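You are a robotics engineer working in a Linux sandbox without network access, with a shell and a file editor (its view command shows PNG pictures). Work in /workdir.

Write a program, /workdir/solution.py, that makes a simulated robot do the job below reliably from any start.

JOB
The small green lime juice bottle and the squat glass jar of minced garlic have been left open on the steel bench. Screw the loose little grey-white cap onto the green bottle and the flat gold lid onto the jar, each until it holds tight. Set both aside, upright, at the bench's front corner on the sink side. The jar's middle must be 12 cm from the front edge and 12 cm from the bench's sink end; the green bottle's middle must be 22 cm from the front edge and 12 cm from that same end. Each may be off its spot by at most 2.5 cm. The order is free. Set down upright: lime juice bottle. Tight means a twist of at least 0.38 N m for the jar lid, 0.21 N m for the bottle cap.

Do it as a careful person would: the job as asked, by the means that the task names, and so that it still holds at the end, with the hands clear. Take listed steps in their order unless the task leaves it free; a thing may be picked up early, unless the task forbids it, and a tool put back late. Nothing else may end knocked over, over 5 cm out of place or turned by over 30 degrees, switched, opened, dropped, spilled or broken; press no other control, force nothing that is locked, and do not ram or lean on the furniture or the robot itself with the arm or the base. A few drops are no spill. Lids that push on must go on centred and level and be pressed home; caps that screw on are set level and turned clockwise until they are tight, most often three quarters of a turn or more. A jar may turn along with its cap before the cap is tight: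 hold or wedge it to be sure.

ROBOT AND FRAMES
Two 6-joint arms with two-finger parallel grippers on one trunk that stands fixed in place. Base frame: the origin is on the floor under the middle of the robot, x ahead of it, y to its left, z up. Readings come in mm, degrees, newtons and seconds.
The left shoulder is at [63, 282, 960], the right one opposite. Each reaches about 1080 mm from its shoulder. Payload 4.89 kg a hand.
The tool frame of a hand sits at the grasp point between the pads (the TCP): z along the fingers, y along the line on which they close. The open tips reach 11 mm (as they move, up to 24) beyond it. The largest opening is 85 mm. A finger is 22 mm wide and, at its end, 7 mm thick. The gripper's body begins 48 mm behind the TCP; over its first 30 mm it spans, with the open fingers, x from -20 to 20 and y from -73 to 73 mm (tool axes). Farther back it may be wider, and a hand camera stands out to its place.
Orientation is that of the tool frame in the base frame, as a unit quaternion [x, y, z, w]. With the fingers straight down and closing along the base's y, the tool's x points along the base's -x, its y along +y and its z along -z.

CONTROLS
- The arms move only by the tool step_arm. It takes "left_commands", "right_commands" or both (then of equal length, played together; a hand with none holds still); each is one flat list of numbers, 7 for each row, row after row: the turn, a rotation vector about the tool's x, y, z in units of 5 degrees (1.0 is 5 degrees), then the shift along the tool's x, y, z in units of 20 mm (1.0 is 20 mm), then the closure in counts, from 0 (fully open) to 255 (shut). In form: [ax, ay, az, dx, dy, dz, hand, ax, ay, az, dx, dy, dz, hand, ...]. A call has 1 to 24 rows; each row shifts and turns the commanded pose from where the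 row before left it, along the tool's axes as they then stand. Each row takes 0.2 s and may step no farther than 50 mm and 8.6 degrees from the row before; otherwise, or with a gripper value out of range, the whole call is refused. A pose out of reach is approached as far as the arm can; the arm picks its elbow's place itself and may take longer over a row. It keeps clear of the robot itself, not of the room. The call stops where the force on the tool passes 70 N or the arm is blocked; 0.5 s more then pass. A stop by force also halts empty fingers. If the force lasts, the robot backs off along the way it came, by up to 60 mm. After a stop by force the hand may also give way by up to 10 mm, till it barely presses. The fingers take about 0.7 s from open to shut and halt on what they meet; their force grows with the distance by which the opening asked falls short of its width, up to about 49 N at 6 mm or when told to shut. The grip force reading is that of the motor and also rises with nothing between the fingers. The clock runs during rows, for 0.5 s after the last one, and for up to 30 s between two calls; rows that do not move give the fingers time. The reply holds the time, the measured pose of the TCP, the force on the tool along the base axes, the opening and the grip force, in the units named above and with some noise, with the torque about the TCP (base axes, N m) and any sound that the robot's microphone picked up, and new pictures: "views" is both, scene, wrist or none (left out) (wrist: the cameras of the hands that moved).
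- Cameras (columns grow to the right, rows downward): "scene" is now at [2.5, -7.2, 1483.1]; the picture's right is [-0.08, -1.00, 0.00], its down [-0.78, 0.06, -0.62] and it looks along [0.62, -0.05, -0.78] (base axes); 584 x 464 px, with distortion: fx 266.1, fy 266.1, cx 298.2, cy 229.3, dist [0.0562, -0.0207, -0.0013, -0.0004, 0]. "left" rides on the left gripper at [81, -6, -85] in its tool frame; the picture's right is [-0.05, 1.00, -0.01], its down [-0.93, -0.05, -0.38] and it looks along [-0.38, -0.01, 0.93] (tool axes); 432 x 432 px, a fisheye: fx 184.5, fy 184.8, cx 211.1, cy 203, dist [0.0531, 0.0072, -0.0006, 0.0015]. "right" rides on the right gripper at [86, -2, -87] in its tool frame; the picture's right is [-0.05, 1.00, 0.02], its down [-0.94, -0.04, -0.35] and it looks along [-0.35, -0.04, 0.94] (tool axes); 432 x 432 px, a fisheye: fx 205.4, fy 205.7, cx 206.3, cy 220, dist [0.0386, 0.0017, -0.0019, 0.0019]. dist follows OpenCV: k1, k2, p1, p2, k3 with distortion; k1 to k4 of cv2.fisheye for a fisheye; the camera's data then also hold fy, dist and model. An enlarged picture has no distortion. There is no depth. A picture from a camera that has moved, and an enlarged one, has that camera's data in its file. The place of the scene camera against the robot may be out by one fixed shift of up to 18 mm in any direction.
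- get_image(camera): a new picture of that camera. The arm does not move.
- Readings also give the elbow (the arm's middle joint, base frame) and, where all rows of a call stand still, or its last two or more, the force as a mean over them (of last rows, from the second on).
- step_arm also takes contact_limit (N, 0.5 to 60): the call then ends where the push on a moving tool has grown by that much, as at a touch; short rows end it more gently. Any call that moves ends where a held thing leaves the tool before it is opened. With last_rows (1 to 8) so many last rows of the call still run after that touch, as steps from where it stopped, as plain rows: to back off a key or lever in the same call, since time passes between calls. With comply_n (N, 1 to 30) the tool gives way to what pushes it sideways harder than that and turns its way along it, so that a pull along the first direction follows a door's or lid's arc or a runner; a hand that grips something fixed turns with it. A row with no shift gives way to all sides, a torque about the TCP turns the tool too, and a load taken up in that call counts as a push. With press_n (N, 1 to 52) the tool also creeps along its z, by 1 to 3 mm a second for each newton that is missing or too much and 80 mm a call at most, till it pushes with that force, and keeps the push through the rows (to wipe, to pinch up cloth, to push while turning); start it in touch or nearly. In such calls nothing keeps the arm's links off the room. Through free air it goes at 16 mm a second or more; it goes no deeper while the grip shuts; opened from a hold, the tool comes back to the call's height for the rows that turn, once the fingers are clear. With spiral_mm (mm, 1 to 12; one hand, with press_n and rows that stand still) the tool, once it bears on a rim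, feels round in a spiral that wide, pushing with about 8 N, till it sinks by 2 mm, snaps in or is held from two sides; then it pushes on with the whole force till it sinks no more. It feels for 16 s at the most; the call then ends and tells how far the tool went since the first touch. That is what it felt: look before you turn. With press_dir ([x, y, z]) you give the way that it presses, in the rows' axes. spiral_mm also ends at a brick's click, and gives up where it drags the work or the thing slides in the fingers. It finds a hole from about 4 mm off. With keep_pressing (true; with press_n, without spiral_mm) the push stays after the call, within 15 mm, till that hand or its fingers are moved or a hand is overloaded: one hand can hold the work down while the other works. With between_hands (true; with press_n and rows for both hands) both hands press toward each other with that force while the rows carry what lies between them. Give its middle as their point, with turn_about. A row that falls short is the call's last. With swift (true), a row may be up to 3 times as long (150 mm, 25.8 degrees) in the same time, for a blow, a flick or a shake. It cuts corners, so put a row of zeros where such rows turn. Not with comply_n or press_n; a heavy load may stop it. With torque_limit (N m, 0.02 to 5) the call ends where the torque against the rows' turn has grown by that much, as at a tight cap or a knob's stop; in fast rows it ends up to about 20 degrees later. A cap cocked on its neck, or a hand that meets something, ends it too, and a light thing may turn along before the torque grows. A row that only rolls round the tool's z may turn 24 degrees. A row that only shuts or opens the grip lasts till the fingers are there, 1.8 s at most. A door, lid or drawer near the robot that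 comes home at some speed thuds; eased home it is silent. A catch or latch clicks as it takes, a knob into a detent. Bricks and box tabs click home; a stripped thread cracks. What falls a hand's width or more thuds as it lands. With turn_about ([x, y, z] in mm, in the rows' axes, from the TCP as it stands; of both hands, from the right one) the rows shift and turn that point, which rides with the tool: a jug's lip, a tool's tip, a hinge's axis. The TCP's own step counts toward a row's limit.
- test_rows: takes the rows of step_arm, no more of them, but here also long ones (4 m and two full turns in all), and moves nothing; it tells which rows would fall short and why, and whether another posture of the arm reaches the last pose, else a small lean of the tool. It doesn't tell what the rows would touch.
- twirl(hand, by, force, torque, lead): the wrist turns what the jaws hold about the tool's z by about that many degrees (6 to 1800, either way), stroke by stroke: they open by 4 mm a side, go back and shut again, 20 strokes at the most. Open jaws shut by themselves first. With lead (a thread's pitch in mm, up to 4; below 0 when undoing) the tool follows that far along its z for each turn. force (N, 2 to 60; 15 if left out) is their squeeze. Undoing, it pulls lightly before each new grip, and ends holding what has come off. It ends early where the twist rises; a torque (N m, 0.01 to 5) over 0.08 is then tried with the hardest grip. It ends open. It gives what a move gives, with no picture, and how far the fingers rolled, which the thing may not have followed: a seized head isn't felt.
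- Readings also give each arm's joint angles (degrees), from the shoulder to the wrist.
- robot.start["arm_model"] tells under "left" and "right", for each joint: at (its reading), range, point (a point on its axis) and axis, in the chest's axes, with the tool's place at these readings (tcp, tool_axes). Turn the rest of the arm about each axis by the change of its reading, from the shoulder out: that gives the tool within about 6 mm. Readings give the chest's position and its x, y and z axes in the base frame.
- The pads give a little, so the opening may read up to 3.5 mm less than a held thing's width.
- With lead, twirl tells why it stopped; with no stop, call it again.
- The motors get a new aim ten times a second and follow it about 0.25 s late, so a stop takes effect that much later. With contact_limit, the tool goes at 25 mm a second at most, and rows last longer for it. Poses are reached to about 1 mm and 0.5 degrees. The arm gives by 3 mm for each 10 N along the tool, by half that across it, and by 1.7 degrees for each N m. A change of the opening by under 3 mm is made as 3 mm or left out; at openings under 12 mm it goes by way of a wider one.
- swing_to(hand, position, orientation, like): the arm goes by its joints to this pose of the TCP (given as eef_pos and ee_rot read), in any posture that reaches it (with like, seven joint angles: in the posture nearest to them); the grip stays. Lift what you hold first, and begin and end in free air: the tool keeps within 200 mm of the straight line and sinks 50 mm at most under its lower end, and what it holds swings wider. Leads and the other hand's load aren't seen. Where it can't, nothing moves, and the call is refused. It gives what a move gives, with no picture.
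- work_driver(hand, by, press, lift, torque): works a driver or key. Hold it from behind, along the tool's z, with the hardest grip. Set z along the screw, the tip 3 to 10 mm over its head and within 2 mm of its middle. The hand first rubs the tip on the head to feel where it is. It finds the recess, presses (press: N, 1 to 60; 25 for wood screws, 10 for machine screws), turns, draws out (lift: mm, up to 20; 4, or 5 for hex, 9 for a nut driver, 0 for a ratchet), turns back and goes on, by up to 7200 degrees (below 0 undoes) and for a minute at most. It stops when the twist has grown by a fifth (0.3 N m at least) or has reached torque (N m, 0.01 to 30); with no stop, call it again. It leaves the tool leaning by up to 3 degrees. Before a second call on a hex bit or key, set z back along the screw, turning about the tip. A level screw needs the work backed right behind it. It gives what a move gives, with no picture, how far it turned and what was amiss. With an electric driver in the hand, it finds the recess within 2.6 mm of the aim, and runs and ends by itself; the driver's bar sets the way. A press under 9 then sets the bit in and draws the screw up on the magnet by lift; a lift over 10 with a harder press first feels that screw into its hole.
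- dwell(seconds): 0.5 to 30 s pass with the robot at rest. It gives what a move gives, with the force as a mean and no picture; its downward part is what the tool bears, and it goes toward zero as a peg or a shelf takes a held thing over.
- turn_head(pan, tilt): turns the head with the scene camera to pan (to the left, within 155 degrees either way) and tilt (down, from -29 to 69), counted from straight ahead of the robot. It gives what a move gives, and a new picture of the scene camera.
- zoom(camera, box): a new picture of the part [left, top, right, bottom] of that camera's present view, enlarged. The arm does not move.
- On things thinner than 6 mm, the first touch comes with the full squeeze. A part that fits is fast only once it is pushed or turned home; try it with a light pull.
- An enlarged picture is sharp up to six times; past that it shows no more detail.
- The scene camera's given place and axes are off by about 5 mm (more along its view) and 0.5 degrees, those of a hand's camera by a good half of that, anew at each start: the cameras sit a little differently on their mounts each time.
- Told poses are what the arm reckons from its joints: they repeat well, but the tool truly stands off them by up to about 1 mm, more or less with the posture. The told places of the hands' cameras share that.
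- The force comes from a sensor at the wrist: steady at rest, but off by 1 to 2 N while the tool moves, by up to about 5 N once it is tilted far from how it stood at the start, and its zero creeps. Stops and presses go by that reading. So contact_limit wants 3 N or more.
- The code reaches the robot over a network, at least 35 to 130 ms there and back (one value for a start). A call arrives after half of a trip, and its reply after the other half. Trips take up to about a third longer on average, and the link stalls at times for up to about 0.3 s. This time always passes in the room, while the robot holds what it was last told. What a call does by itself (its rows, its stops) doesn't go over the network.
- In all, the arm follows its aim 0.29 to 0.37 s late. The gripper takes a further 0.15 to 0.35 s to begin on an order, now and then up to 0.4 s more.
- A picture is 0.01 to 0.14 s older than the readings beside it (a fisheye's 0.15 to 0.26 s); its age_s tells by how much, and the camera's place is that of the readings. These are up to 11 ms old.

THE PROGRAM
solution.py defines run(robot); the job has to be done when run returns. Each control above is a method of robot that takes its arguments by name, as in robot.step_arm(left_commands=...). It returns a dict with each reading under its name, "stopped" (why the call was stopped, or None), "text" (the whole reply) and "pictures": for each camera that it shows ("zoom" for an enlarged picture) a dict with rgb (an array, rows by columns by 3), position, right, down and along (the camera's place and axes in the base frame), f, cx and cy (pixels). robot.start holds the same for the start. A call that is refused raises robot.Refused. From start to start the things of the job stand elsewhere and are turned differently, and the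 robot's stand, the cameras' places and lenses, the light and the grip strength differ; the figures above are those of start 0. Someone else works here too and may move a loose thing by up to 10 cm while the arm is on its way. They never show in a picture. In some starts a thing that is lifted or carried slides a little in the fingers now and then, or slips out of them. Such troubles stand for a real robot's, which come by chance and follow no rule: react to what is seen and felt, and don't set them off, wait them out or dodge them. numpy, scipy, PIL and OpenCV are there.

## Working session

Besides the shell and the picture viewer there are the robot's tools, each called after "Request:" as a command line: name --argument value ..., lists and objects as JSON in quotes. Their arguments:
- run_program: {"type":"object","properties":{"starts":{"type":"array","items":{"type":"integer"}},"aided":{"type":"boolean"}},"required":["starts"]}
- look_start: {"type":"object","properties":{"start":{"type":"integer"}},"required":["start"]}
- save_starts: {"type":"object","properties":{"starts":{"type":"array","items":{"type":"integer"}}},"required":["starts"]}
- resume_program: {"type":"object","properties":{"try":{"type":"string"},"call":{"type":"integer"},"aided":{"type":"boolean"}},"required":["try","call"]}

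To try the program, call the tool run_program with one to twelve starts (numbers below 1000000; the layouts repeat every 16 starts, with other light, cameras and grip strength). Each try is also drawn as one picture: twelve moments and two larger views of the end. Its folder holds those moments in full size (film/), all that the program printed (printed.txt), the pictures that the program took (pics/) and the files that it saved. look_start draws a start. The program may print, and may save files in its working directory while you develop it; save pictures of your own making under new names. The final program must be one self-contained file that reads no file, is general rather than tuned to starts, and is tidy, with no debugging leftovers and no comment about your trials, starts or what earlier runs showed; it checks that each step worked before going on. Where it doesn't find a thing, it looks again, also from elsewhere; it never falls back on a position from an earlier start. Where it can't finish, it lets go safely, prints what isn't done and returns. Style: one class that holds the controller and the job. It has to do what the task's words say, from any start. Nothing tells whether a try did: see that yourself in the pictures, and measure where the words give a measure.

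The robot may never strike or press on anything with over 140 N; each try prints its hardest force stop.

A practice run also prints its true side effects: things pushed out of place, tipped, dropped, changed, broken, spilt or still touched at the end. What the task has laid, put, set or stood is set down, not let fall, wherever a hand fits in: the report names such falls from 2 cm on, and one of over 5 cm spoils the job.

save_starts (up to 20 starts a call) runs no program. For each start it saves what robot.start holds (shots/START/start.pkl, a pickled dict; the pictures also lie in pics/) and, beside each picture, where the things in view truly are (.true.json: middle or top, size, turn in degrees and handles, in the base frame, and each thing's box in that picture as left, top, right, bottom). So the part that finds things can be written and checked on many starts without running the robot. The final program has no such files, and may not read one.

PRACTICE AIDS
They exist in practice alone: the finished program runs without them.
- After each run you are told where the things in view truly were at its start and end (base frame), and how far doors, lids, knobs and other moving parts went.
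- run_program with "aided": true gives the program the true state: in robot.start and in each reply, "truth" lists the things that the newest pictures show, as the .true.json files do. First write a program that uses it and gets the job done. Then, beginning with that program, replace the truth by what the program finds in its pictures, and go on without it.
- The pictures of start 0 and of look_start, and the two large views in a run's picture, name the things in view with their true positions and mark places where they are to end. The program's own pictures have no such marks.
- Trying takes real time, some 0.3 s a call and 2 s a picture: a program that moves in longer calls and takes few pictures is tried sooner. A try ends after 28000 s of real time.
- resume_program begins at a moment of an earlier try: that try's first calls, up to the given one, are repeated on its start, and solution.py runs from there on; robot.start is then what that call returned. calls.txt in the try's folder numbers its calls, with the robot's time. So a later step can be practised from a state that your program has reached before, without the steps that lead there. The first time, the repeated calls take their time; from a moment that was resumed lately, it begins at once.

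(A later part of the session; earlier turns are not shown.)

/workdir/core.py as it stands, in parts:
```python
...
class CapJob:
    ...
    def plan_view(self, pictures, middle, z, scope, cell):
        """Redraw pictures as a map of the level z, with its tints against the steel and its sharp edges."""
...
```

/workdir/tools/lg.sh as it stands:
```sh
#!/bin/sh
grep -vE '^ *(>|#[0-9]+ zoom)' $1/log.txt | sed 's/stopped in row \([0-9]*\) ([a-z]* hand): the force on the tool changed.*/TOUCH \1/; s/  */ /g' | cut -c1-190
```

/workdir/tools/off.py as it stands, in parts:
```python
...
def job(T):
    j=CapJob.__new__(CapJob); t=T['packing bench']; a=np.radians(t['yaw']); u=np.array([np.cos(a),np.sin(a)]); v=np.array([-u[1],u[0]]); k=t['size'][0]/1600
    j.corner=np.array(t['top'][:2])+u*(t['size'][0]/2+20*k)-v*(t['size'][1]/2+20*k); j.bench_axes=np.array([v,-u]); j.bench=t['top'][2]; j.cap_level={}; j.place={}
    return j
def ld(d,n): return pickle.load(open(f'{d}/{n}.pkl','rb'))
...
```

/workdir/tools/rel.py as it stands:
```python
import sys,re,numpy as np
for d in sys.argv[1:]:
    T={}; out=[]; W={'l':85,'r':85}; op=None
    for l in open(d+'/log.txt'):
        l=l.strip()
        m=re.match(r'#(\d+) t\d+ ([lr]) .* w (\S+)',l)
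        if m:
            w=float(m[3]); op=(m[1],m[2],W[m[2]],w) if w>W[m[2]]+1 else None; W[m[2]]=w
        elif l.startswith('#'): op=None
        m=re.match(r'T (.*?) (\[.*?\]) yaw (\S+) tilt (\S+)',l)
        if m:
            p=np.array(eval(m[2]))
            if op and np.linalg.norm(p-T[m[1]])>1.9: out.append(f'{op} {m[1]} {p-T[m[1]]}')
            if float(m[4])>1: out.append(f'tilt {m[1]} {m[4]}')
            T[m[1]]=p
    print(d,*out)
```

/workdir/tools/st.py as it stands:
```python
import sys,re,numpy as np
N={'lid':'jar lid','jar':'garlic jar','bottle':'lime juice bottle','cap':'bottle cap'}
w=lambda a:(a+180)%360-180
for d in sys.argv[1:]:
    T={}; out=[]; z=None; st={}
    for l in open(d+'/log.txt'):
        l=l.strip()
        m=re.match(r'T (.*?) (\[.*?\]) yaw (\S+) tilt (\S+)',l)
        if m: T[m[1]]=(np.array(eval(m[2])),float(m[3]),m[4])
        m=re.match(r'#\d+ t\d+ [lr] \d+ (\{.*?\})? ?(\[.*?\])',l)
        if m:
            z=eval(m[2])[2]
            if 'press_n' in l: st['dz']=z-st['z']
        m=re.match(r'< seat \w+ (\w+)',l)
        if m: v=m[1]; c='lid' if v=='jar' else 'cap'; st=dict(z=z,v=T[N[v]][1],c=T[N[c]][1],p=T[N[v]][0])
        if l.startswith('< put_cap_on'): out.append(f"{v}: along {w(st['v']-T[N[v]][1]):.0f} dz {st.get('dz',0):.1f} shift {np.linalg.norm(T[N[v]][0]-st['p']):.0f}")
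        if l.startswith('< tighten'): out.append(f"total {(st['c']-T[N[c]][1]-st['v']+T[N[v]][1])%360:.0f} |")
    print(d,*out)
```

```bash
cd /workdir && sed -n 310,672p core.py
```

```text
        along, camera = np.cos(dip) * inward - np.sin(dip) * up, -np.sin(dip) * inward - np.cos(dip) * up
        goal = np.r_[place, self.bench + 21]
        aside = np.array([0, np.sign(self.arm[hand]["base"][1]), 0])
        way_in = [goal - 80 * inward + 140 * up + 170 * aside, goal - 70 * inward + 10 * up]
        return goal, way_in, np.column_stack([camera, np.cross(along, camera), along])

    def end_hold(self):
        hand, way_in = self.holder
        self.set_jaws(hand, OPEN)
        if self.pose(hand)[0][2] < way_in[0][2] - 10:
            for position in reversed(way_in):
                self.move(hand, position, pace=25)
        self.holder = None
        self.park(hand)

    def relocate(self, hand, name, spot):
        """Pick up a thing that has just been sighted and set it down on the spot."""
        self.grasp(hand, name)
        turn = self.aim[hand][1]
        ahead = np.degrees(np.arctan2(*self.bench_axes[0][::-1]))
        yaw = min(ahead + np.arange(-60, 61, 15),
                  key=lambda y: self.crowding(name, spot, self.downward(y)) + 0.01 * abs(y - ahead))
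        swivel = Rotation.from_euler("z", yaw - self.yaw_of(turn), degrees=True).as_matrix()
        self.carry(hand, spot, swivel @ turn)
        self.put_down(hand)

    def grasp(self, hand, name):
        """Grip a standing thing from above. Return how far under the tool's point its foot is."""
        place = self.place[name]
        part = "cap" if name == "bottle" and name in self.cap_level else name
        # A closed bottle is taken by the top of its cap: if it slips out, the fingers cannot drag it over.
        level = GRIP_LEVEL[name] if part == name else self.cap_level[name] + self.cap_width[name] - 12
        opening = min(OPEN, 2 * RADIUS[part] + 20)
        turn = self.grip_turn(hand, name, self.bench + level)
        place = place - 12 * turn[:2, 2]
        self.set_jaws(hand, opening)
        self.move(hand, self.within_reach(hand, [*place, self.bench + TRAVEL], turn), turn)
        self.move(hand, [*place, self.bench + self.height_of(name) + 42])
        self.confirm(hand, name)
        ground = self.bench
        if name in CAP_OF:
            self.require(not self.lower(hand, ground + level, pace=5), f"the fingers met the {name}'s top")
        else:
            ground = self.feel_height(hand, ground + 10)
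            self.require(abs(ground - self.bench) < 4, f"the fingers met something beside the {name}")
            self.rise(hand, level - self.tip_length(opening))
        self.close_on(hand, part)
        if name in CAP_OF:
            self.set_jaws(hand, self.width(hand) - 5)  # firm, yet unable to snap shut behind a slipping vessel
        self.load[hand] = {"name": name, "origin": place, "turn": turn, "width": self.width(hand)}
        return self.pose(hand)[0][2] - ground

    def carry(self, hand, spot, turn):
        """Lift the load clear of flat things and take it round the tall ones to above the spot."""
        name = self.load[hand]["name"]
        self.rise(hand, LIFT)
        position = self.aim[hand][0]
        may_spill = name in CAP_OF and name not in self.cap_level
        for point in self.route(name, position[:2], spot):
            self.move(hand, [*point, position[2]], turn, pace=8 if may_spill else 18)

    def put_down(self, hand):
        name = self.load[hand]["name"]
        self.require(self.lower(hand, self.bench + 10), f"the {name} did not meet the bench")
        self.place[name] = self.pose(hand)[0][:2]
        self.let_go(hand)

    def let_go(self, hand):
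        self.load.pop(hand, None)
        self.set_jaws(hand, min(OPEN, self.width(hand) + 18))
        self.rise_clear(hand)

    def clear_hands(self):
        """Set down whatever is carried, let go of everything and draw both hands back."""
        for hand in HANDS:
            load = self.load.get(hand)
            if load:
                if self.room_at(self.pose(hand)[0][:2], load["name"]) < 72:
                    self.carry(hand, load["origin"], load["turn"])
                self.put_down(hand)
            elif self.jaws[hand] < OPEN and not (self.holder and self.holder[0] == hand):
                self.let_go(hand)
        if self.holder:
            self.end_hold()
        for hand in HANDS:
            self.park(hand)

    # ------------------------------------------------------------------ room on the bench

    def on_bench(self, depth, y):
        """The place at this depth behind the front edge and at this y."""
        start = self.corner + depth * self.bench_axes[0]
        return start + self.bench_axes[1] * (y - start[1]) / self.bench_axes[1][1]

    def depth_of(self, place):
        return (place - self.corner) @ self.bench_axes[0]

    def height_of(self, name):
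        extra = HEIGHT[CAP_OF[name]] - SINK[name] - 2 if name in self.cap_level else 0
        return HEIGHT[name] + extra

    def room_at(self, spot, but):
        return min((np.linalg.norm(spot - place) for name, place in self.place.items() if name != but), default=1e3)

    def crowding(self, name, spot, turn):
        """How far the other things reach into the room that a hand at this spot needs."""
        total = 0
        for other, place in self.place.items():
            if other != name:
                span = 78 if other == "bottle" else RADIUS[name] + (35 if other == "jar" else 22)
                gap = np.maximum(np.abs((place - spot) @ turn[:2, :2]) - (20, span), 0)
                total += max(0, RADIUS[other] + 12 - np.linalg.norm(gap))
        return total

    def grip_turn(self, hand, name, z):
        """The hand's turn that leaves its fingers most room. It leans only to reach a far thing."""
        place = self.place[name]
        ahead = self.azimuth(hand, place)
        choices = []
        for yaw in range(-90, 91, 10):
            upright = self.downward(ahead + yaw)
            across, along = np.abs((self.clutter[name] - place) @ upright[:2, :2]).T
            cost = self.crowding(name, place, upright) + 0.01 * abs(yaw)
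            cost += 0.1 * np.sum((across < 16) & (along < RADIUS[name] + 22))
            cost += 0.005 * np.sum((across < 25) & (along < 80))
            for lean in range(0, 41, 5):
                turn = upright @ Rotation.from_euler("y", -lean, degrees=True).as_matrix()
                if self.in_reach(hand, [*place, z + 60], turn):
                    choices.append((cost + 0.2 * lean, turn))
                    break
        self.require(choices, f"the {name} is out of reach")
        return min(choices, key=lambda choice: choice[0])[1]

    def free_side(self, hand, vessel):
        """The yaw at which a low hand has most room while its camera is over the vessel."""
        place, cap = self.place[vessel], CAP_OF[vessel]
        start = self.pose(hand)[0][:2]

        def cost(yaw):
            turn = self.downward(yaw)
            spot = place - self.camera_offset(hand, vessel, turn)
            near = np.linalg.norm(self.clutter[vessel] - spot, axis=1) < 55
            beyond = not self.in_reach(hand, [*spot, self.bench + HEIGHT[vessel] + 45], turn)
            exposed = max(0, abs(self.depth_of(spot) - 160) - 60)
            return (5 * self.crowding(cap, spot, turn) + 0.02 * near.sum() + 0.5 * exposed
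                    + 0.1 * np.linalg.norm(spot - start) + 1e3 * beyond)

        return min(self.azimuth(hand, place) + np.arange(-135, 136, 15), key=cost)

    def route(self, name, start, end):
        """Way points from start to end that give the other things a berth."""
        share = np.linspace(0, 1, 30)[:, None]

        def cost(via):
            path = np.vstack([start + share * (via - start), via + share * (end - via)])
            total = np.linalg.norm(via - start) + np.linalg.norm(end - via)
            for other, place in self.place.items():
                if other != name:
                    gaps = np.linalg.norm(path - place, axis=1)
                    total += 50 * max(0, min(BERTH[other], gaps[0], gaps[-1]) - 2 - gaps.min())
            return total

        ys = np.arange(min(start[1], end[1]) - 120, max(start[1], end[1]) + 121, 30)
        via = min((self.on_bench(depth, y) for depth in range(50, 261, 30) for y in ys), key=cost)
        return [via, end] if cost(via) < cost(end) - 1 else [end]

    # ------------------------------------------------------------------ looking

    def scene_tiles(self):
        """Enlarged pictures of the bench from the head."""
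        scene = self.call("turn_head", pan=0, tilt=45)["pictures"]["scene"]
        middles = self.project(scene, np.array([[700, y, self.bench] for y in (390, 0, -390)]))
        return [self.zoom("scene", scene, middle, (75, 60)) for middle in middles]

    def survey(self, tiles):
        """Note roughly where the head sees the things whose places are not known."""
        fitted = [CAP_OF[vessel] for vessel in self.cap_level]
        for name in RADIUS:
            if name not in self.place and name not in fitted:
                found = self.detect(tiles, name, self.on_bench(200, 60), (240, 600), 1.0, afar=True)
                if found is not None:
                    self.place[name] = found[0] + self.scene_error

    def find(self, name):
        """See a thing from above: where it was, else where the head sees it, else anywhere on the bench."""
        def seen_at(spot):
            return self.glance(self.nearer_hand(spot), name, spot, 120)

        if name in self.place and seen_at(self.place.pop(name)):
            return
        self.clear_hands()
        self.survey(self.scene_tiles())
        spots = [self.place.pop(name)] if name in self.place else []
        spots += [self.on_bench(depth, y) for y in (0, -160, -320, 160, 320, 480) for depth in (90, 250)]
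        if not any(seen_at(spot) for spot in spots):
            raise LookupError(f"the {name} was not found")

    def whereabouts(self, name):
        if name not in self.place:
            self.find(name)
        return self.place[name]

    def glance(self, hand, name, spot, scope):
        """Look down on a spot for a thing, and note it and what lies round it. Tell if it was seen."""
        self.park(OTHER[hand])
        ahead = self.azimuth(hand, spot)
        side = 90 if self.wrap(self.yaw_of(self.aim[hand][1]) - ahead) > 0 else -90
        self.camera_over(hand, spot, self.bench + TRAVEL, ahead + side, name)
        picture = self.snap(hand, [*spot, self.bench], 22 if scope < 60 else 28)
        found = self.detect([picture], name, spot, scope, 0.6)
        if found is None:
            return False
        error = self.pose(hand)[1][:2, :2] @ self.error_for(hand, name)
        view = self.plan_view([picture], found[0], self.bench + 5, 130, 1.0)
        points = view["xy"][self.cluttered(view)]
        apart = np.linalg.norm(points - found[0], axis=1) > 1.25 * RADIUS[name] + 3
        self.clutter[name] = points[apart & (self.depth_of(points) > 12)] + error
        self.place[name] = found[0] + error
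        return True

    def sight(self, hand, name):
        """Find a thing to about a millimetre, from straight above."""
        for _ in range(3):
            spot = self.whereabouts(name)
            if not self.glance(hand, name, spot, 50) and not self.glance(hand, name, spot, 120):
                del self.place[name]
                break
            if np.linalg.norm(self.place[name] - spot) < 10:
                if not any(key[0] == hand for key in self.camera_error):
                    self.pinpoint(hand, name)
                return self.place[name]
        raise RuntimeError(f"the {name} is no longer where it was")

    def pinpoint(self, hand, name):
        """Measure a thing with the hand turned both ways; that cancels the camera's error and reveals it."""
        spot = self.place[name]
        ahead = self.azimuth(hand, spot)
        side = 90 if self.wrap(self.yaw_of(self.aim[hand][1]) - ahead) > 0 else -90
        seen = []
        for yaw in (ahead + side, ahead - side):
            self.camera_over(hand, spot, self.bench + TRAVEL, yaw, name)
            seen.append(self.measure(hand, name, spot))
            self.require(seen[-1] is not None, f"the {name} is no longer where it was")
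        error = (seen[0] - seen[1]) / 2 @ self.pose(hand)[1][:2, :2]
        if any(key[0] == hand for key in self.camera_error) and np.linalg.norm(error - self.error_for(hand, name)) > 2:
            self.camera_error = {key: value for key, value in self.camera_error.items() if key[0] != hand}
            raise RuntimeError(f"the views of the {name} disagree")
        self.camera_error[hand, name] = error
        self.place[name] = (seen[0] + seen[1]) / 2

    def measure(self, hand, name, spot):
        """The exact middle of the thing under the camera, as that camera has it."""
        z = self.bench + self.outline(name)[0]
        lens = self.pose(hand)[0][2] - self.mount[hand]["position"][2]
        picture = self.snap(hand, [*spot, z], max(10, np.degrees(np.arctan2(RADIUS[name] + 16, lens - z))))
        found = self.detect([picture], name, spot, 18, 0.4)
        return None if found is None else self.refine(picture, *found, z)[:2]

    def confirm(self, hand, name):
        """Check at the last moment that the thing still stands under the hand."""
        place = self.place[name]
        picture = self.snap(hand, [*place, self.bench + self.outline(name)[0]], 24)
        self.require(self.detect([picture], name, place, 12, 0.6, afar=True) is not None,
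                     f"the {name} is no longer where it was")

    def cap_in_hand(self, hand, cap, hang):
        """The middle and radius of the held cap's top, in the tool's frame."""
        position, turn = self.pose(hand)
        top = position + turn[:, 2] * (hang - HEIGHT[cap])
        picture = dict(self.snap(hand, top, 10 + 0.45 * RADIUS[cap]))
        picture.update({key: self.mount[hand][key] for key in ("position", "right", "down", "along")})
        view = self.plan_view([picture], (0, 0), hang - HEIGHT[cap], RADIUS[cap] + 18, 0.3)
        score, radius = self.rings(view, 0.85 * RADIUS[cap], 1.15 * RADIUS[cap])
        score[np.linalg.norm(view["xy"], axis=-1) > 11] = 0
        best = np.unravel_index(score.argmax(), score.shape)
        return self.refine(picture, view["xy"][best], radius[best], hang - HEIGHT[cap])

    def error_for(self, hand, name):
        """What to add, in the tool's x and y, to a place that this hand's camera gives."""
        known = [error for key, error in self.camera_error.items() if key[0] == hand]
        return self.camera_error.get((hand, name), np.mean(known, axis=0) if known else np.zeros(2))

    def camera_offset(self, hand, name, turn):
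        return turn[:2, :2] @ (self.mount[hand]["position"][:2] + self.error_for(hand, name))

    def camera_over(self, hand, spot, z, yaw, name=None):
        turn = self.downward(yaw)
        self.move(hand, self.within_reach(hand, [*(spot - self.camera_offset(hand, name, turn)), z], turn), turn)

    def camera_on_tool(self, hand):
        position, turn = self.pose(hand)
        camera = dict(self.robot.start["pictures"][hand])
        camera["position"] = camera["position"] - position
        camera.update({key: camera[key] @ turn for key in ("position", "right", "down", "along")})
        return camera

    def snap(self, hand, point, angle):
        """An enlarged picture from a hand's camera, to this angle round a point."""
        position, turn = self.pose(hand)
        camera = self.mount[hand]
        middle = self.project(camera, (np.array(point) - position) @ turn)
        return self.zoom(hand, camera, middle, np.radians(angle) * camera["f"])

    def zoom(self, name, camera, middle, half):
        size = camera["rgb"].shape[1::-1]
        box = np.r_[np.clip(middle - half, 0, size), np.clip(middle + half, 0, size)]
        return self.call("zoom", camera=name, box=[int(value) for value in box])["pictures"]["zoom"]

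    # ------------------------------------------------------------------ pictures

    def outline(self, name):
        """Height and radius of the circle that a thing shows from above."""
        if name == "jar":
            return (self.height_of(name), RADIUS["lid"]) if name in self.cap_level else (38, 26)
        return (46 if name == "bottle" else HEIGHT[name]), RADIUS[name]

    def detect(self, pictures, name, spot, scope, cell, afar=False):
        """Seek a standing thing within the scope round a spot. Return its middle and radius, or None."""
        level, size = self.outline(name)
        view = self.plan_view(pictures, spot, self.bench + level, np.add(scope, size + 25), cell)
        red, yellow = np.moveaxis(view["tint"], -1, 0)
        ring, radius = self.rings(view, 0.84 * size, 1.17 * size)
        sharp = np.abs(view["edges"]) > 0.75
        if name == "bottle":
            lime = (yellow > 0.2) & (red < -0.15 * yellow) & (red > -0.8 * yellow)
            score = self.disc_mean(view, lime, size) - self.disc_mean(view, lime, 1.9 * size, 1.3 * size)
            score = score if afar else ring * (score > 0.3)
        elif name == "cap":
            grey = self.disc_mean(view, np.hypot(red, yellow) < 0.12, size)
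            score = (ring - self.disc_mean(view, sharp, 0.75 * size)) * (grey > 0.8)
        else:
            gold = self.disc_mean(view, (yellow > 0.12) & (red > -0.1 * yellow) & (red < 0.7 * yellow), 0.8 * size)
            score = ring * (gold > 0.55)
            if "jar" not in self.cap_level and np.max(scope) > size:
                # The loose lid is an even disc with one rim; the open jar is mottled and has several.
                mean, square = (self.disc_mean(view, view["light"] ** power, 0.8 * size) for power in (1, 2))
                mottled = self.disc_mean(view, sharp, 35) + 2 * np.sqrt(np.abs(square - mean ** 2)) > 0.46
                score *= (score == ndimage.maximum_filter(score, int(50 / cell))) & (mottled == (name == "jar"))
        inside = np.all(np.abs(view["xy"] - spot) <= scope, axis=-1) & view["seen"]
        inside &= np.all((view["xy"] - self.corner) @ self.bench_axes.T > -15, axis=-1)
        score = np.where(inside, score, 0)
        best = np.unravel_index(score.argmax(), score.shape)
        self.last = score, view
        return (view["xy"][best], radius[best]) if score[best] > 0.5 else None

    def refine(self, picture, middle, radius, z):
        """Shift a circle until the edges near it are most nearly concentric. Return x, y and radius."""
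        view = self.plan_view([picture], middle, z, radius + 10, 0.2)
        radii = np.arange(radius - 3, radius + 3, 0.15)
        spokes = np.exp(1j * np.linspace(0, 2 * np.pi, 180, endpoint=False))
        circles = radii[:, None] * spokes

        def profile(centre):
            x, y = (centre - view["xy"][0, 0])[:, None, None] + np.array([circles.real, circles.imag])
            slope = ndimage.map_coordinates(view["slope"], [x / 0.2, y / 0.2], order=1)
            return np.mean(np.maximum((slope / spokes ** 2).real, 0) ** 0.35, axis=1)

        start = middle + np.array([[0, 0], [0.4, 0], [0, 0.4]])
        centre = optimize.minimize(lambda c: -np.sum(profile(c) ** 4) ** 0.25, middle, method="Nelder-Mead",
                                   options={"initial_simplex": start, "xatol": 0.01}).x
        return np.r_[centre, radii[profile(centre).argmax()]]

    def find_corner(self, pictures, middle, scope):
```

```bash
cd /workdir && tools/lg.sh runs/015_start21 | head -60; ls runs/015_start21 | head -30; cat tools/off.py
```

```text
 T lime juice bottle [677.0, 192.0, 908.0] yaw -44.0 tilt 0 [867.0, 949.0] [50.0, 50.0, 83.0]
 T garlic jar [520.0, -19.0, 890.0] yaw -65.0 tilt 0 [867.0, 913.0] [63.0, 63.0, 46.0]
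 T bottle cap [629.0, 288.0, 878.0] yaw -30.0 tilt 0 [867.0, 889.0] [23.0, 23.0, 22.0]
 T jar lid [638.0, -137.0, 872.0] yaw -101.0 tilt 0 [867.0, 877.0] [54.0, 53.0, 11.0]
 #1 t2 l 8 [428.9, 483.2, 1230.5] yaw -0.0 F [0.2, -0.5, -0.7] M [0.08, 0.02, 0.0] w 85.3 
 #2 t4 r 5 [429.6, -483.2, 1230.1] yaw 0.0 F [0.0, 0.0, 0.4] M [0.01, 0.01, -0.01] w 85.3 
 < clear_hands 
 #3 turn_head {'pan': 0, 'tilt': 45} 
 < find_corner (array([ 983.41, -308.27]), array([[ 1., 0.], [-0., 1.]]))
 #7 t10 r 11 [844.5, -284.1, 1148.9] yaw -76.0 F [-0.1, 0.2, -0.4] M [-0.04, -0.05, 0.0] w 85.3 
 T bottle cap [1243.0, -242.0, 949.0] yaw -89.0 tilt 0 [938.0, 960.0] 
 T bottle cap [629.0, 288.0, 878.0] yaw -30.0 tilt 0 [867.0, 889.0] 
 T bottle cap [1243.0, -242.0, 949.0] yaw -89.0 tilt 0 [938.0, 960.0] 
 T bottle cap [629.0, 288.0, 878.0] yaw -30.0 tilt 0 [867.0, 889.0] 
 #9 t15 r 22 [817.5, -177.9, 1149.4] yaw 103.8 F [-0.2, 0.1, -0.1] M [-0.01, -0.04, 0.0] w 85.3 
 ! find_bench RuntimeError('no bare place on the bench to touch')
 #11 t18 r 13 [429.7, -482.7, 1229.4] yaw -0.0 F [-0.1, 0.1, 0.0] M [-0.03, -0.02, -0.01] w 85.3 
 < clear_hands 
 < clear_hands 
 #12 turn_head {'pan': 0, 'tilt': 45} 
 < find_corner (array([ 983.41, -308.27]), array([[ 1., 0.], [-0., 1.]]))
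 #16 t25 r 11 [843.7, -285.4, 1148.8] yaw -75.9 F [-0.1, 0.2, -0.1] M [-0.04, -0.02, 0.01] w 85.3 
 T bottle cap [1243.0, -242.0, 949.0] yaw -89.0 tilt 0 [938.0, 960.0] 
 T bottle cap [629.0, 288.0, 878.0] yaw -30.0 tilt 0 [867.0, 889.0] 
 T bottle cap [1243.0, -242.0, 949.0] yaw -89.0 tilt 0 [938.0, 960.0] 
 #18 t30 r 22 [816.8, -177.9, 1149.5] yaw 103.6 F [-0.3, -0.2, -0.1] M [0.03, -0.07, -0.01] w 85.3 
 T bottle cap [629.0, 288.0, 878.0] yaw -30.0 tilt 0 [867.0, 889.0] 
 ! find_bench RuntimeError('no bare place on the bench to touch')
 #20 t34 r 13 [430.2, -482.8, 1229.8] yaw -0.1 F [0.5, -0.2, -0.9] M [0.03, 0.05, -0.02] w 85.3 
 < clear_hands 
 < clear_hands 
 #21 turn_head {'pan': 0, 'tilt': 45} 
 < find_corner (array([ 983.41, -308.27]), array([[ 1., 0.], [-0., 1.]]))
 #25 t39 r 11 [843.9, -284.4, 1148.7] yaw -76.2 F [-0.1, 0.2, 0.1] M [-0.03, -0.05, 0.0] w 85.3 
 T bottle cap [1243.0, -242.0, 949.0] yaw -89.0 tilt 0 [938.0, 960.0] 
 T bottle cap [629.0, 288.0, 878.0] yaw -30.0 tilt 0 [867.0, 889.0] 
 #27 t44 r 22 [817.4, -177.7, 1149.4] yaw 104.0 F [0.1, 0.2, 0.0] M [-0.02, -0.01, -0.01] w 85.3 
 ! find_bench RuntimeError('no bare place on the bench to touch')
 #29 t48 r 13 [429.9, -482.5, 1229.1] yaw -0.3 F [0.2, 0.2, -0.3] M [-0.03, 0.03, 0.0] w 85.3 
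 < clear_hands 
 < clear_hands 
 #30 turn_head {'pan': 0, 'tilt': 45} 
 < find_corner (array([ 983.41, -308.27]), array([[ 1., 0.], [-0., 1.]]))
 #34 t53 r 11 [843.7, -284.3, 1147.8] yaw -76.2 F [0.0, -0.2, -0.2] M [0.01, -0.03, 0.01] w 85.3 
 T bottle cap [1243.0, -242.0, 949.0] yaw -89.0 tilt 0 [938.0, 960.0] 
 T bottle cap [629.0, 288.0, 878.0] yaw -30.0 tilt 0 [867.0, 889.0] 
 T bottle cap [1243.0, -242.0, 949.0] yaw -89.0 tilt 0 [938.0, 960.0] 
 T bottle cap [629.0, 288.0, 878.0] yaw -30.0 tilt 0 [867.0, 889.0] 
 #36 t58 r 22 [817.3, -177.2, 1148.2] yaw 104.0 F [0.0, -0.1, 0.3] M [0.01, 0.0, 0.01] w 85.3 
 ! find_bench RuntimeError('no bare place on the bench to touch')
 #38 t62 r 13 [429.0, -481.8, 1229.8] yaw -0.2 F [-0.4, -0.2, -0.6] M [0.02, -0.06, 0.01] w 85.3 
 < clear_hands 
 < clear_hands 
 #39 turn_head {'pan': 0, 'tilt': 45} 
 < find_corner (array([ 983.41, -308.27]), array([[ 1., 0.], [-0., 1.]]))
 #43 t67 r 11 [844.1, -284.0, 1148.3] yaw -76.2 F [0.1, 0.1, 0.1] M [-0.01, -0.01, -0.01] w 85.3 
 T bottle cap [1243.0, -242.0, 949.0] yaw -89.0 tilt 0 [938.0, 960.0] 
 T bottle cap [629.0, 288.0, 878.0] yaw -30.0 tilt 0 [867.0, 889.0] 
 T bottle cap [1243.0, -242.0, 949.0] yaw -89.0 tilt 0 [938.0, 960.0] 
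 T bottle cap [629.0, 288.0, 878.0] yaw -30.0 tilt 0 [867.0, 889.0] 
calls.txt
film
film.png
log.txt
pics
printed.txt
solution.py
z10.pkl
z100.pkl
z103.pkl
z104.pkl
z105.pkl
z107.pkl
z109.pkl
z112.pkl
z113.pkl
z114.pkl
z116.pkl
z118.pkl
z121.pkl
z122.pkl
z123.pkl
z125.pkl
z127.pkl
z13.pkl
z14.pkl
z15.pkl
z17.pkl
z19.pkl
z22.pkl
import sys,pickle,numpy as np,time,glob,json
sys.path.insert(0,'/workdir'); sys.path.insert(0,'/workdir/tools')
import core
from core import *
N={'lid':'jar lid','jar':'garlic jar','bottle':'lime juice bottle','cap':'bottle cap'}
def job(T):
    j=CapJob.__new__(CapJob); t=T['packing bench']; a=np.radians(t['yaw']); u=np.array([np.cos(a),np.sin(a)]); v=np.array([-u[1],u[0]]); k=t['size'][0]/1600
    j.corner=np.array(t['top'][:2])+u*(t['size'][0]/2+20*k)-v*(t['size'][1]/2+20*k); j.bench_axes=np.array([v,-u]); j.bench=t['top'][2]; j.cap_level={}; j.place={}
    return j
def ld(d,n): return pickle.load(open(f'{d}/{n}.pkl','rb'))
def two(j,c,rad=35):
    s,v=j.last; near=np.linalg.norm(v['xy']-c,axis=-1)<rad
    return s[near].max(), (s[~near].max() if (~near).any() else 0)
```

```bash
cd /workdir && cat /tmp/c.py; cat > /tmp/v.py <<'E'
import sys; sys.path.insert(0,'/workdir/tools')
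from off import *
d='runs/015_start21'
tiles=[ld(d,f'z{n}')['pic'] for n in (4,5,6)]
T=ld(d,'z4')['T']; j=job(T); print(j.corner,j.bench, T['packing bench'])
j.bench=890
v=j.plan_view(tiles,(700,-100),890,(330,520),1.0)
im=np.clip(np.exp(v['light']+5),0,255).astype(np.uint8)
e=(np.abs(v['edges'])*255).astype(np.uint8)
cv2.imwrite('/tmp/v.png',np.vstack([im[::-1,::-1],e[::-1,::-1]]))
E
python3 /tmp/v.py
```

```text
import sys; sys.path.insert(0,'tools')
from off import *
np.set_printoptions(precision=0,suppress=True)
for s in map(int,sys.argv[1:]):
    d=f'runs/009_start{s}'; T=ld(d,'cap_c')['T']; j=job(T); tiles=[ld(d,f'tile{i}')['pic'] for i in range(3)]
    t=time.time(); z=j.bench; j.bench=890
    try: c,ax=j.find_corner(tiles,(700,-100),(330,520))
    except Exception as e: c=np.zeros(2); print(e)
    j.bench=z
    c2,ax2=j.find_corner([ld(d,'corner')['pic']],j.corner+np.array([150,150])@j.bench_axes,250)
    print(f'{s} {z:.0f} {j.corner} {c-j.corner} {c2-j.corner} {np.degrees(ax2[0,1]-j.bench_axes[0,1]):.1f} {time.time()-t:.1f}s')
[ 496.55927877 -503.49547837] 867.0 {'name': 'packing bench', 'top': [899.0, 297.0, 867.0], 'size': [1548.0, 794.0], 'yaw': -89.0}
```

View /tmp/v.png

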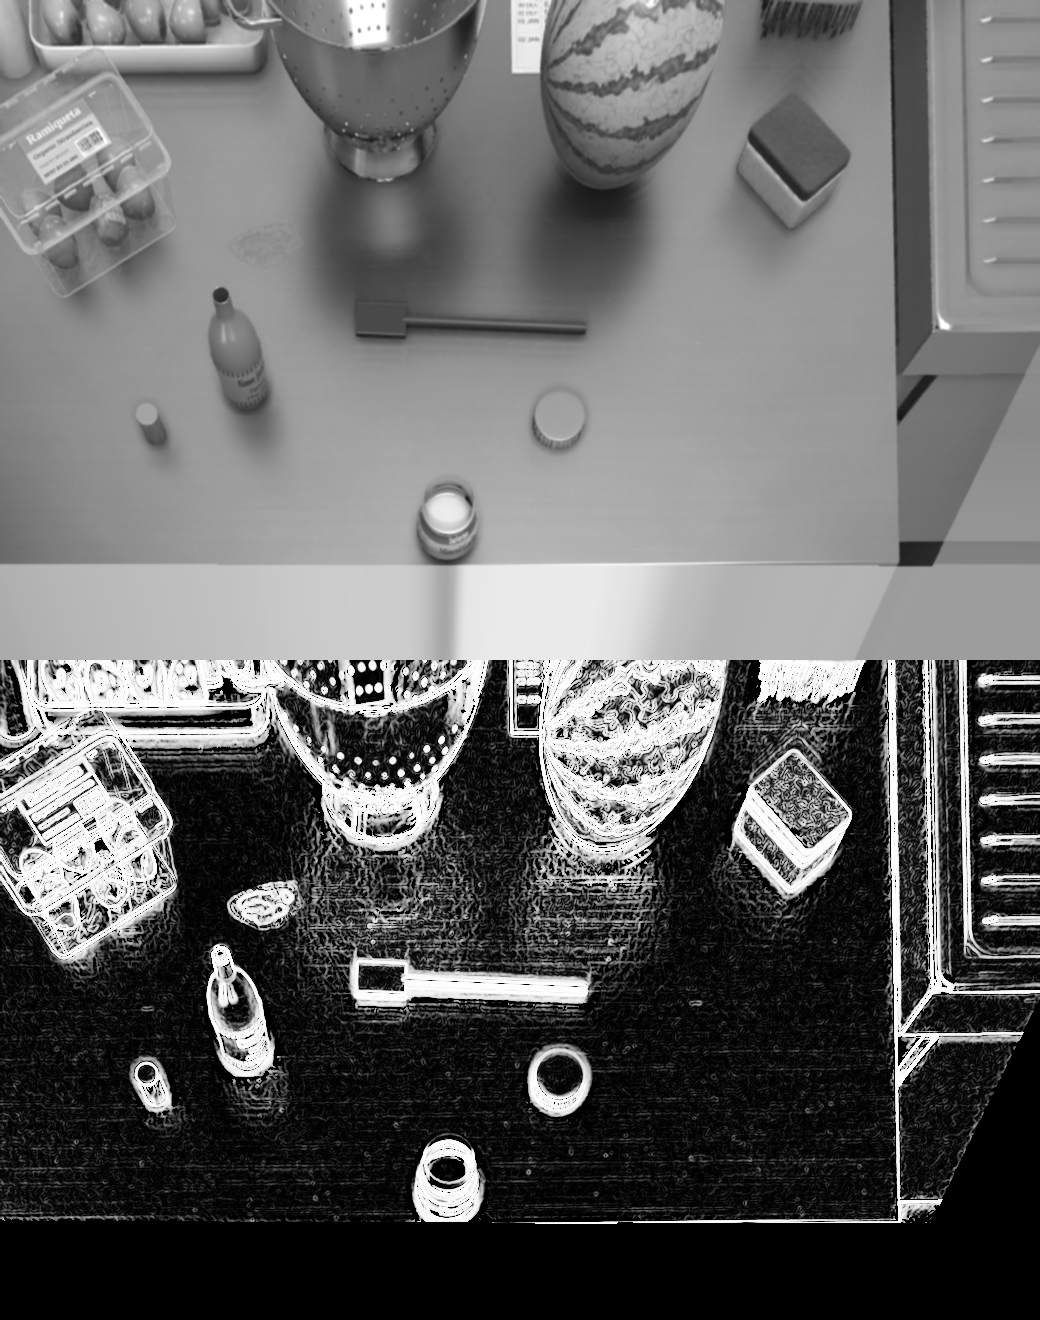

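```bash
cd /workdir && python3 tools/st.py runs/015_start{16,17,18,19,20,22,23,24,25,26,27}; python3 tools/rel.py runs/015_start{16,17,18,19,20,22,23,24,25,26,27}; for s in 16 17 18 19 20 22 23 24 25 26 27; do echo "== $s"; cat runs/015_start$s/printed.txt | cut -c1-170; done
```

```text
runs/015_start16 jar: along 0 dz -2.3 shift 1 total 271 | bottle: along -3 dz -2.6 shift 3 total 270 |
runs/015_start17 jar: along 2 dz -2.2 shift 1 total 271 | bottle: along 0 dz -2.5 shift 0 total 270 |
runs/015_start18 jar: along 9 dz -3.9 shift 0 total 285 | bottle: along 0 dz -2.3 shift 0 total 269 |
runs/015_start19 jar: along 0 dz -2.6 shift 0 total 270 | bottle: along -1 dz -2.4 shift 1 total 271 |
runs/015_start20 jar: along 3 dz -2.2 shift 1 total 270 | bottle: along 1 dz -2.0 shift 1 total 270 |
runs/015_start22 jar: along 0 dz -2.5 shift 0 total 271 | bottle: along 1 dz -2.6 shift 2 total 270 |
runs/015_start23 jar: along 1 dz -2.6 shift 1 total 271 | bottle: along 1 dz -2.2 shift 1 total 270 |
runs/015_start24 jar: along 1 dz -2.1 shift 1 total 270 | bottle: along 1 dz -2.4 shift 1 total 271 |
runs/015_start25 jar: along 4 dz -2.4 shift 2 total 271 | bottle: along 2 dz -2.4 shift 1 total 271 |
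runs/015_start26 jar: along 0 dz -3.6 shift 2 total 271 | bottle: along -2 dz -2.7 shift 2 total 270 |
runs/015_start27 jar: along 0 dz -2.2 shift 0 total 270 | bottle: along 1 dz -2.4 shift 1 total 270 |
runs/015_start16
runs/015_start17
runs/015_start18
runs/015_start19
runs/015_start20 ('68', 'r', 55.6, 74.4) jar lid [-1.  1. -8.] ('212', 'l', 23.1, 41.2) bottle cap [ 0.  1. -4.]
runs/015_start22
runs/015_start23
runs/015_start24
runs/015_start25
runs/015_start26
runs/015_start27 ('184', 'l', 25.2, 42.8) bottle cap [ 0.  0. -3.]
== 16
Trouble: the jar slipped out of the fingers
Trouble: the cap slid in the fingers
Both are closed tight and set aside.
calls 324 t 564.9 cpu 25 ['jar probes 11', 'jar twist 0.70/5', 'bottle probes 2', 'bottle twist 0.37/3'] {'jar': [645.77, -274.73], 'bottle': [745.45, -266.66]}
== 17
Trouble: the fingers felt nothing
Trouble: the bottle slipped out of the fingers
Both are closed tight and set aside.
calls 263 t 493.1 cpu 23 ['jar probes 1', 'jar twist 0.62/4', 'bottle probes 1', 'bottle twist 0.33/3'] {'jar': [679.22, -381.15], 'bottle': [779.19, -378.75]}
== 18
Trouble: the fingers felt nothing
Trouble: the jar is no longer where it was
Both are closed tight and set aside.
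calls 259 t 475.0 cpu 25 ['jar probes 1', 'jar twist 0.74/5', 'bottle probes 1', 'bottle twist 0.36/3'] {'jar': [677.01, -257.5], 'bottle': [776.65, -249.0]}
== 19
Trouble: the fingers felt nothing
Both are closed tight and set aside.
calls 272 t 490.7 cpu 24 ['jar probes 8', 'jar twist 0.61/4', 'bottle probes 1', 'bottle twist 0.37/3'] {'jar': [611.05, -353.21], 'bottle': [710.59, -362.8]}
== 20
Trouble: the lid slid in the fingers
Trouble: the cap slid in the fingers
Trouble: the cap slid in the fingers
Both are closed tight and set aside.
calls 362 t 688.9 cpu 30 ['jar probes 1', 'jar twist 0.71/4', 'bottle probes 2', 'bottle twist 0.41/3'] {'jar': [606.44, -350.73], 'bottle': [706.4, -348.11]}
== 22
Both are closed tight and set aside.
calls 241 t 453.9 cpu 22 ['jar probes 1', 'jar twist 0.63/4', 'bottle probes 1', 'bottle twist 0.39/3'] {'jar': [704.4, -311.18], 'bottle': [803.7, -299.43]}
== 23
Trouble: the lid slipped out of the fingers
Both are closed tight and set aside.
calls 280 t 494.0 cpu 24 ['jar probes 1', 'jar twist 0.78/5', 'bottle probes 3', 'bottle twist 0.54/4'] {'jar': [692.71, -301.88], 'bottle': [792.63, -297.73]}
== 24
Both are closed tight and set aside.
calls 256 t 463.2 cpu 21 ['jar probes 6', 'jar twist 0.73/5', 'bottle probes 2', 'bottle twist 0.40/3'] {'jar': [622.59, -352.09], 'bottle': [722.54, -355.36]}
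== 25
Trouble: the cap slid in the fingers
Both are closed tight and set aside.
calls 305 t 557.1 cpu 25 ['jar probes 9', 'jar twist 0.75/5', 'bottle probes 1', 'bottle twist 0.55/4'] {'jar': [683.38, -326.43], 'bottle': [783.29, -322.29]}
== 26
Trouble: the fingers felt nothing
Both are closed tight and set aside.
calls 252 t 494.5 cpu 23 ['jar probes 1', 'jar twist 0.62/4', 'bottle probes 1', 'bottle twist 0.33/3'] {'jar': [683.49, -262.34], 'bottle': [783.15, -254.06]}
== 27
Trouble: the fingers felt nothing
Trouble: the cap slid in the fingers
Trouble: the cap slid in the fingers
Trouble: the bottle slipped out of the fingers
Both are closed tight and set aside.
calls 344 t 688.0 cpu 28 ['jar probes 1', 'jar twist 0.71/5', 'bottle probes 1', 'bottle twist 0.58/4'] {'jar': [678.45, -374.59], 'bottle': [778.44, -376.12]}
```

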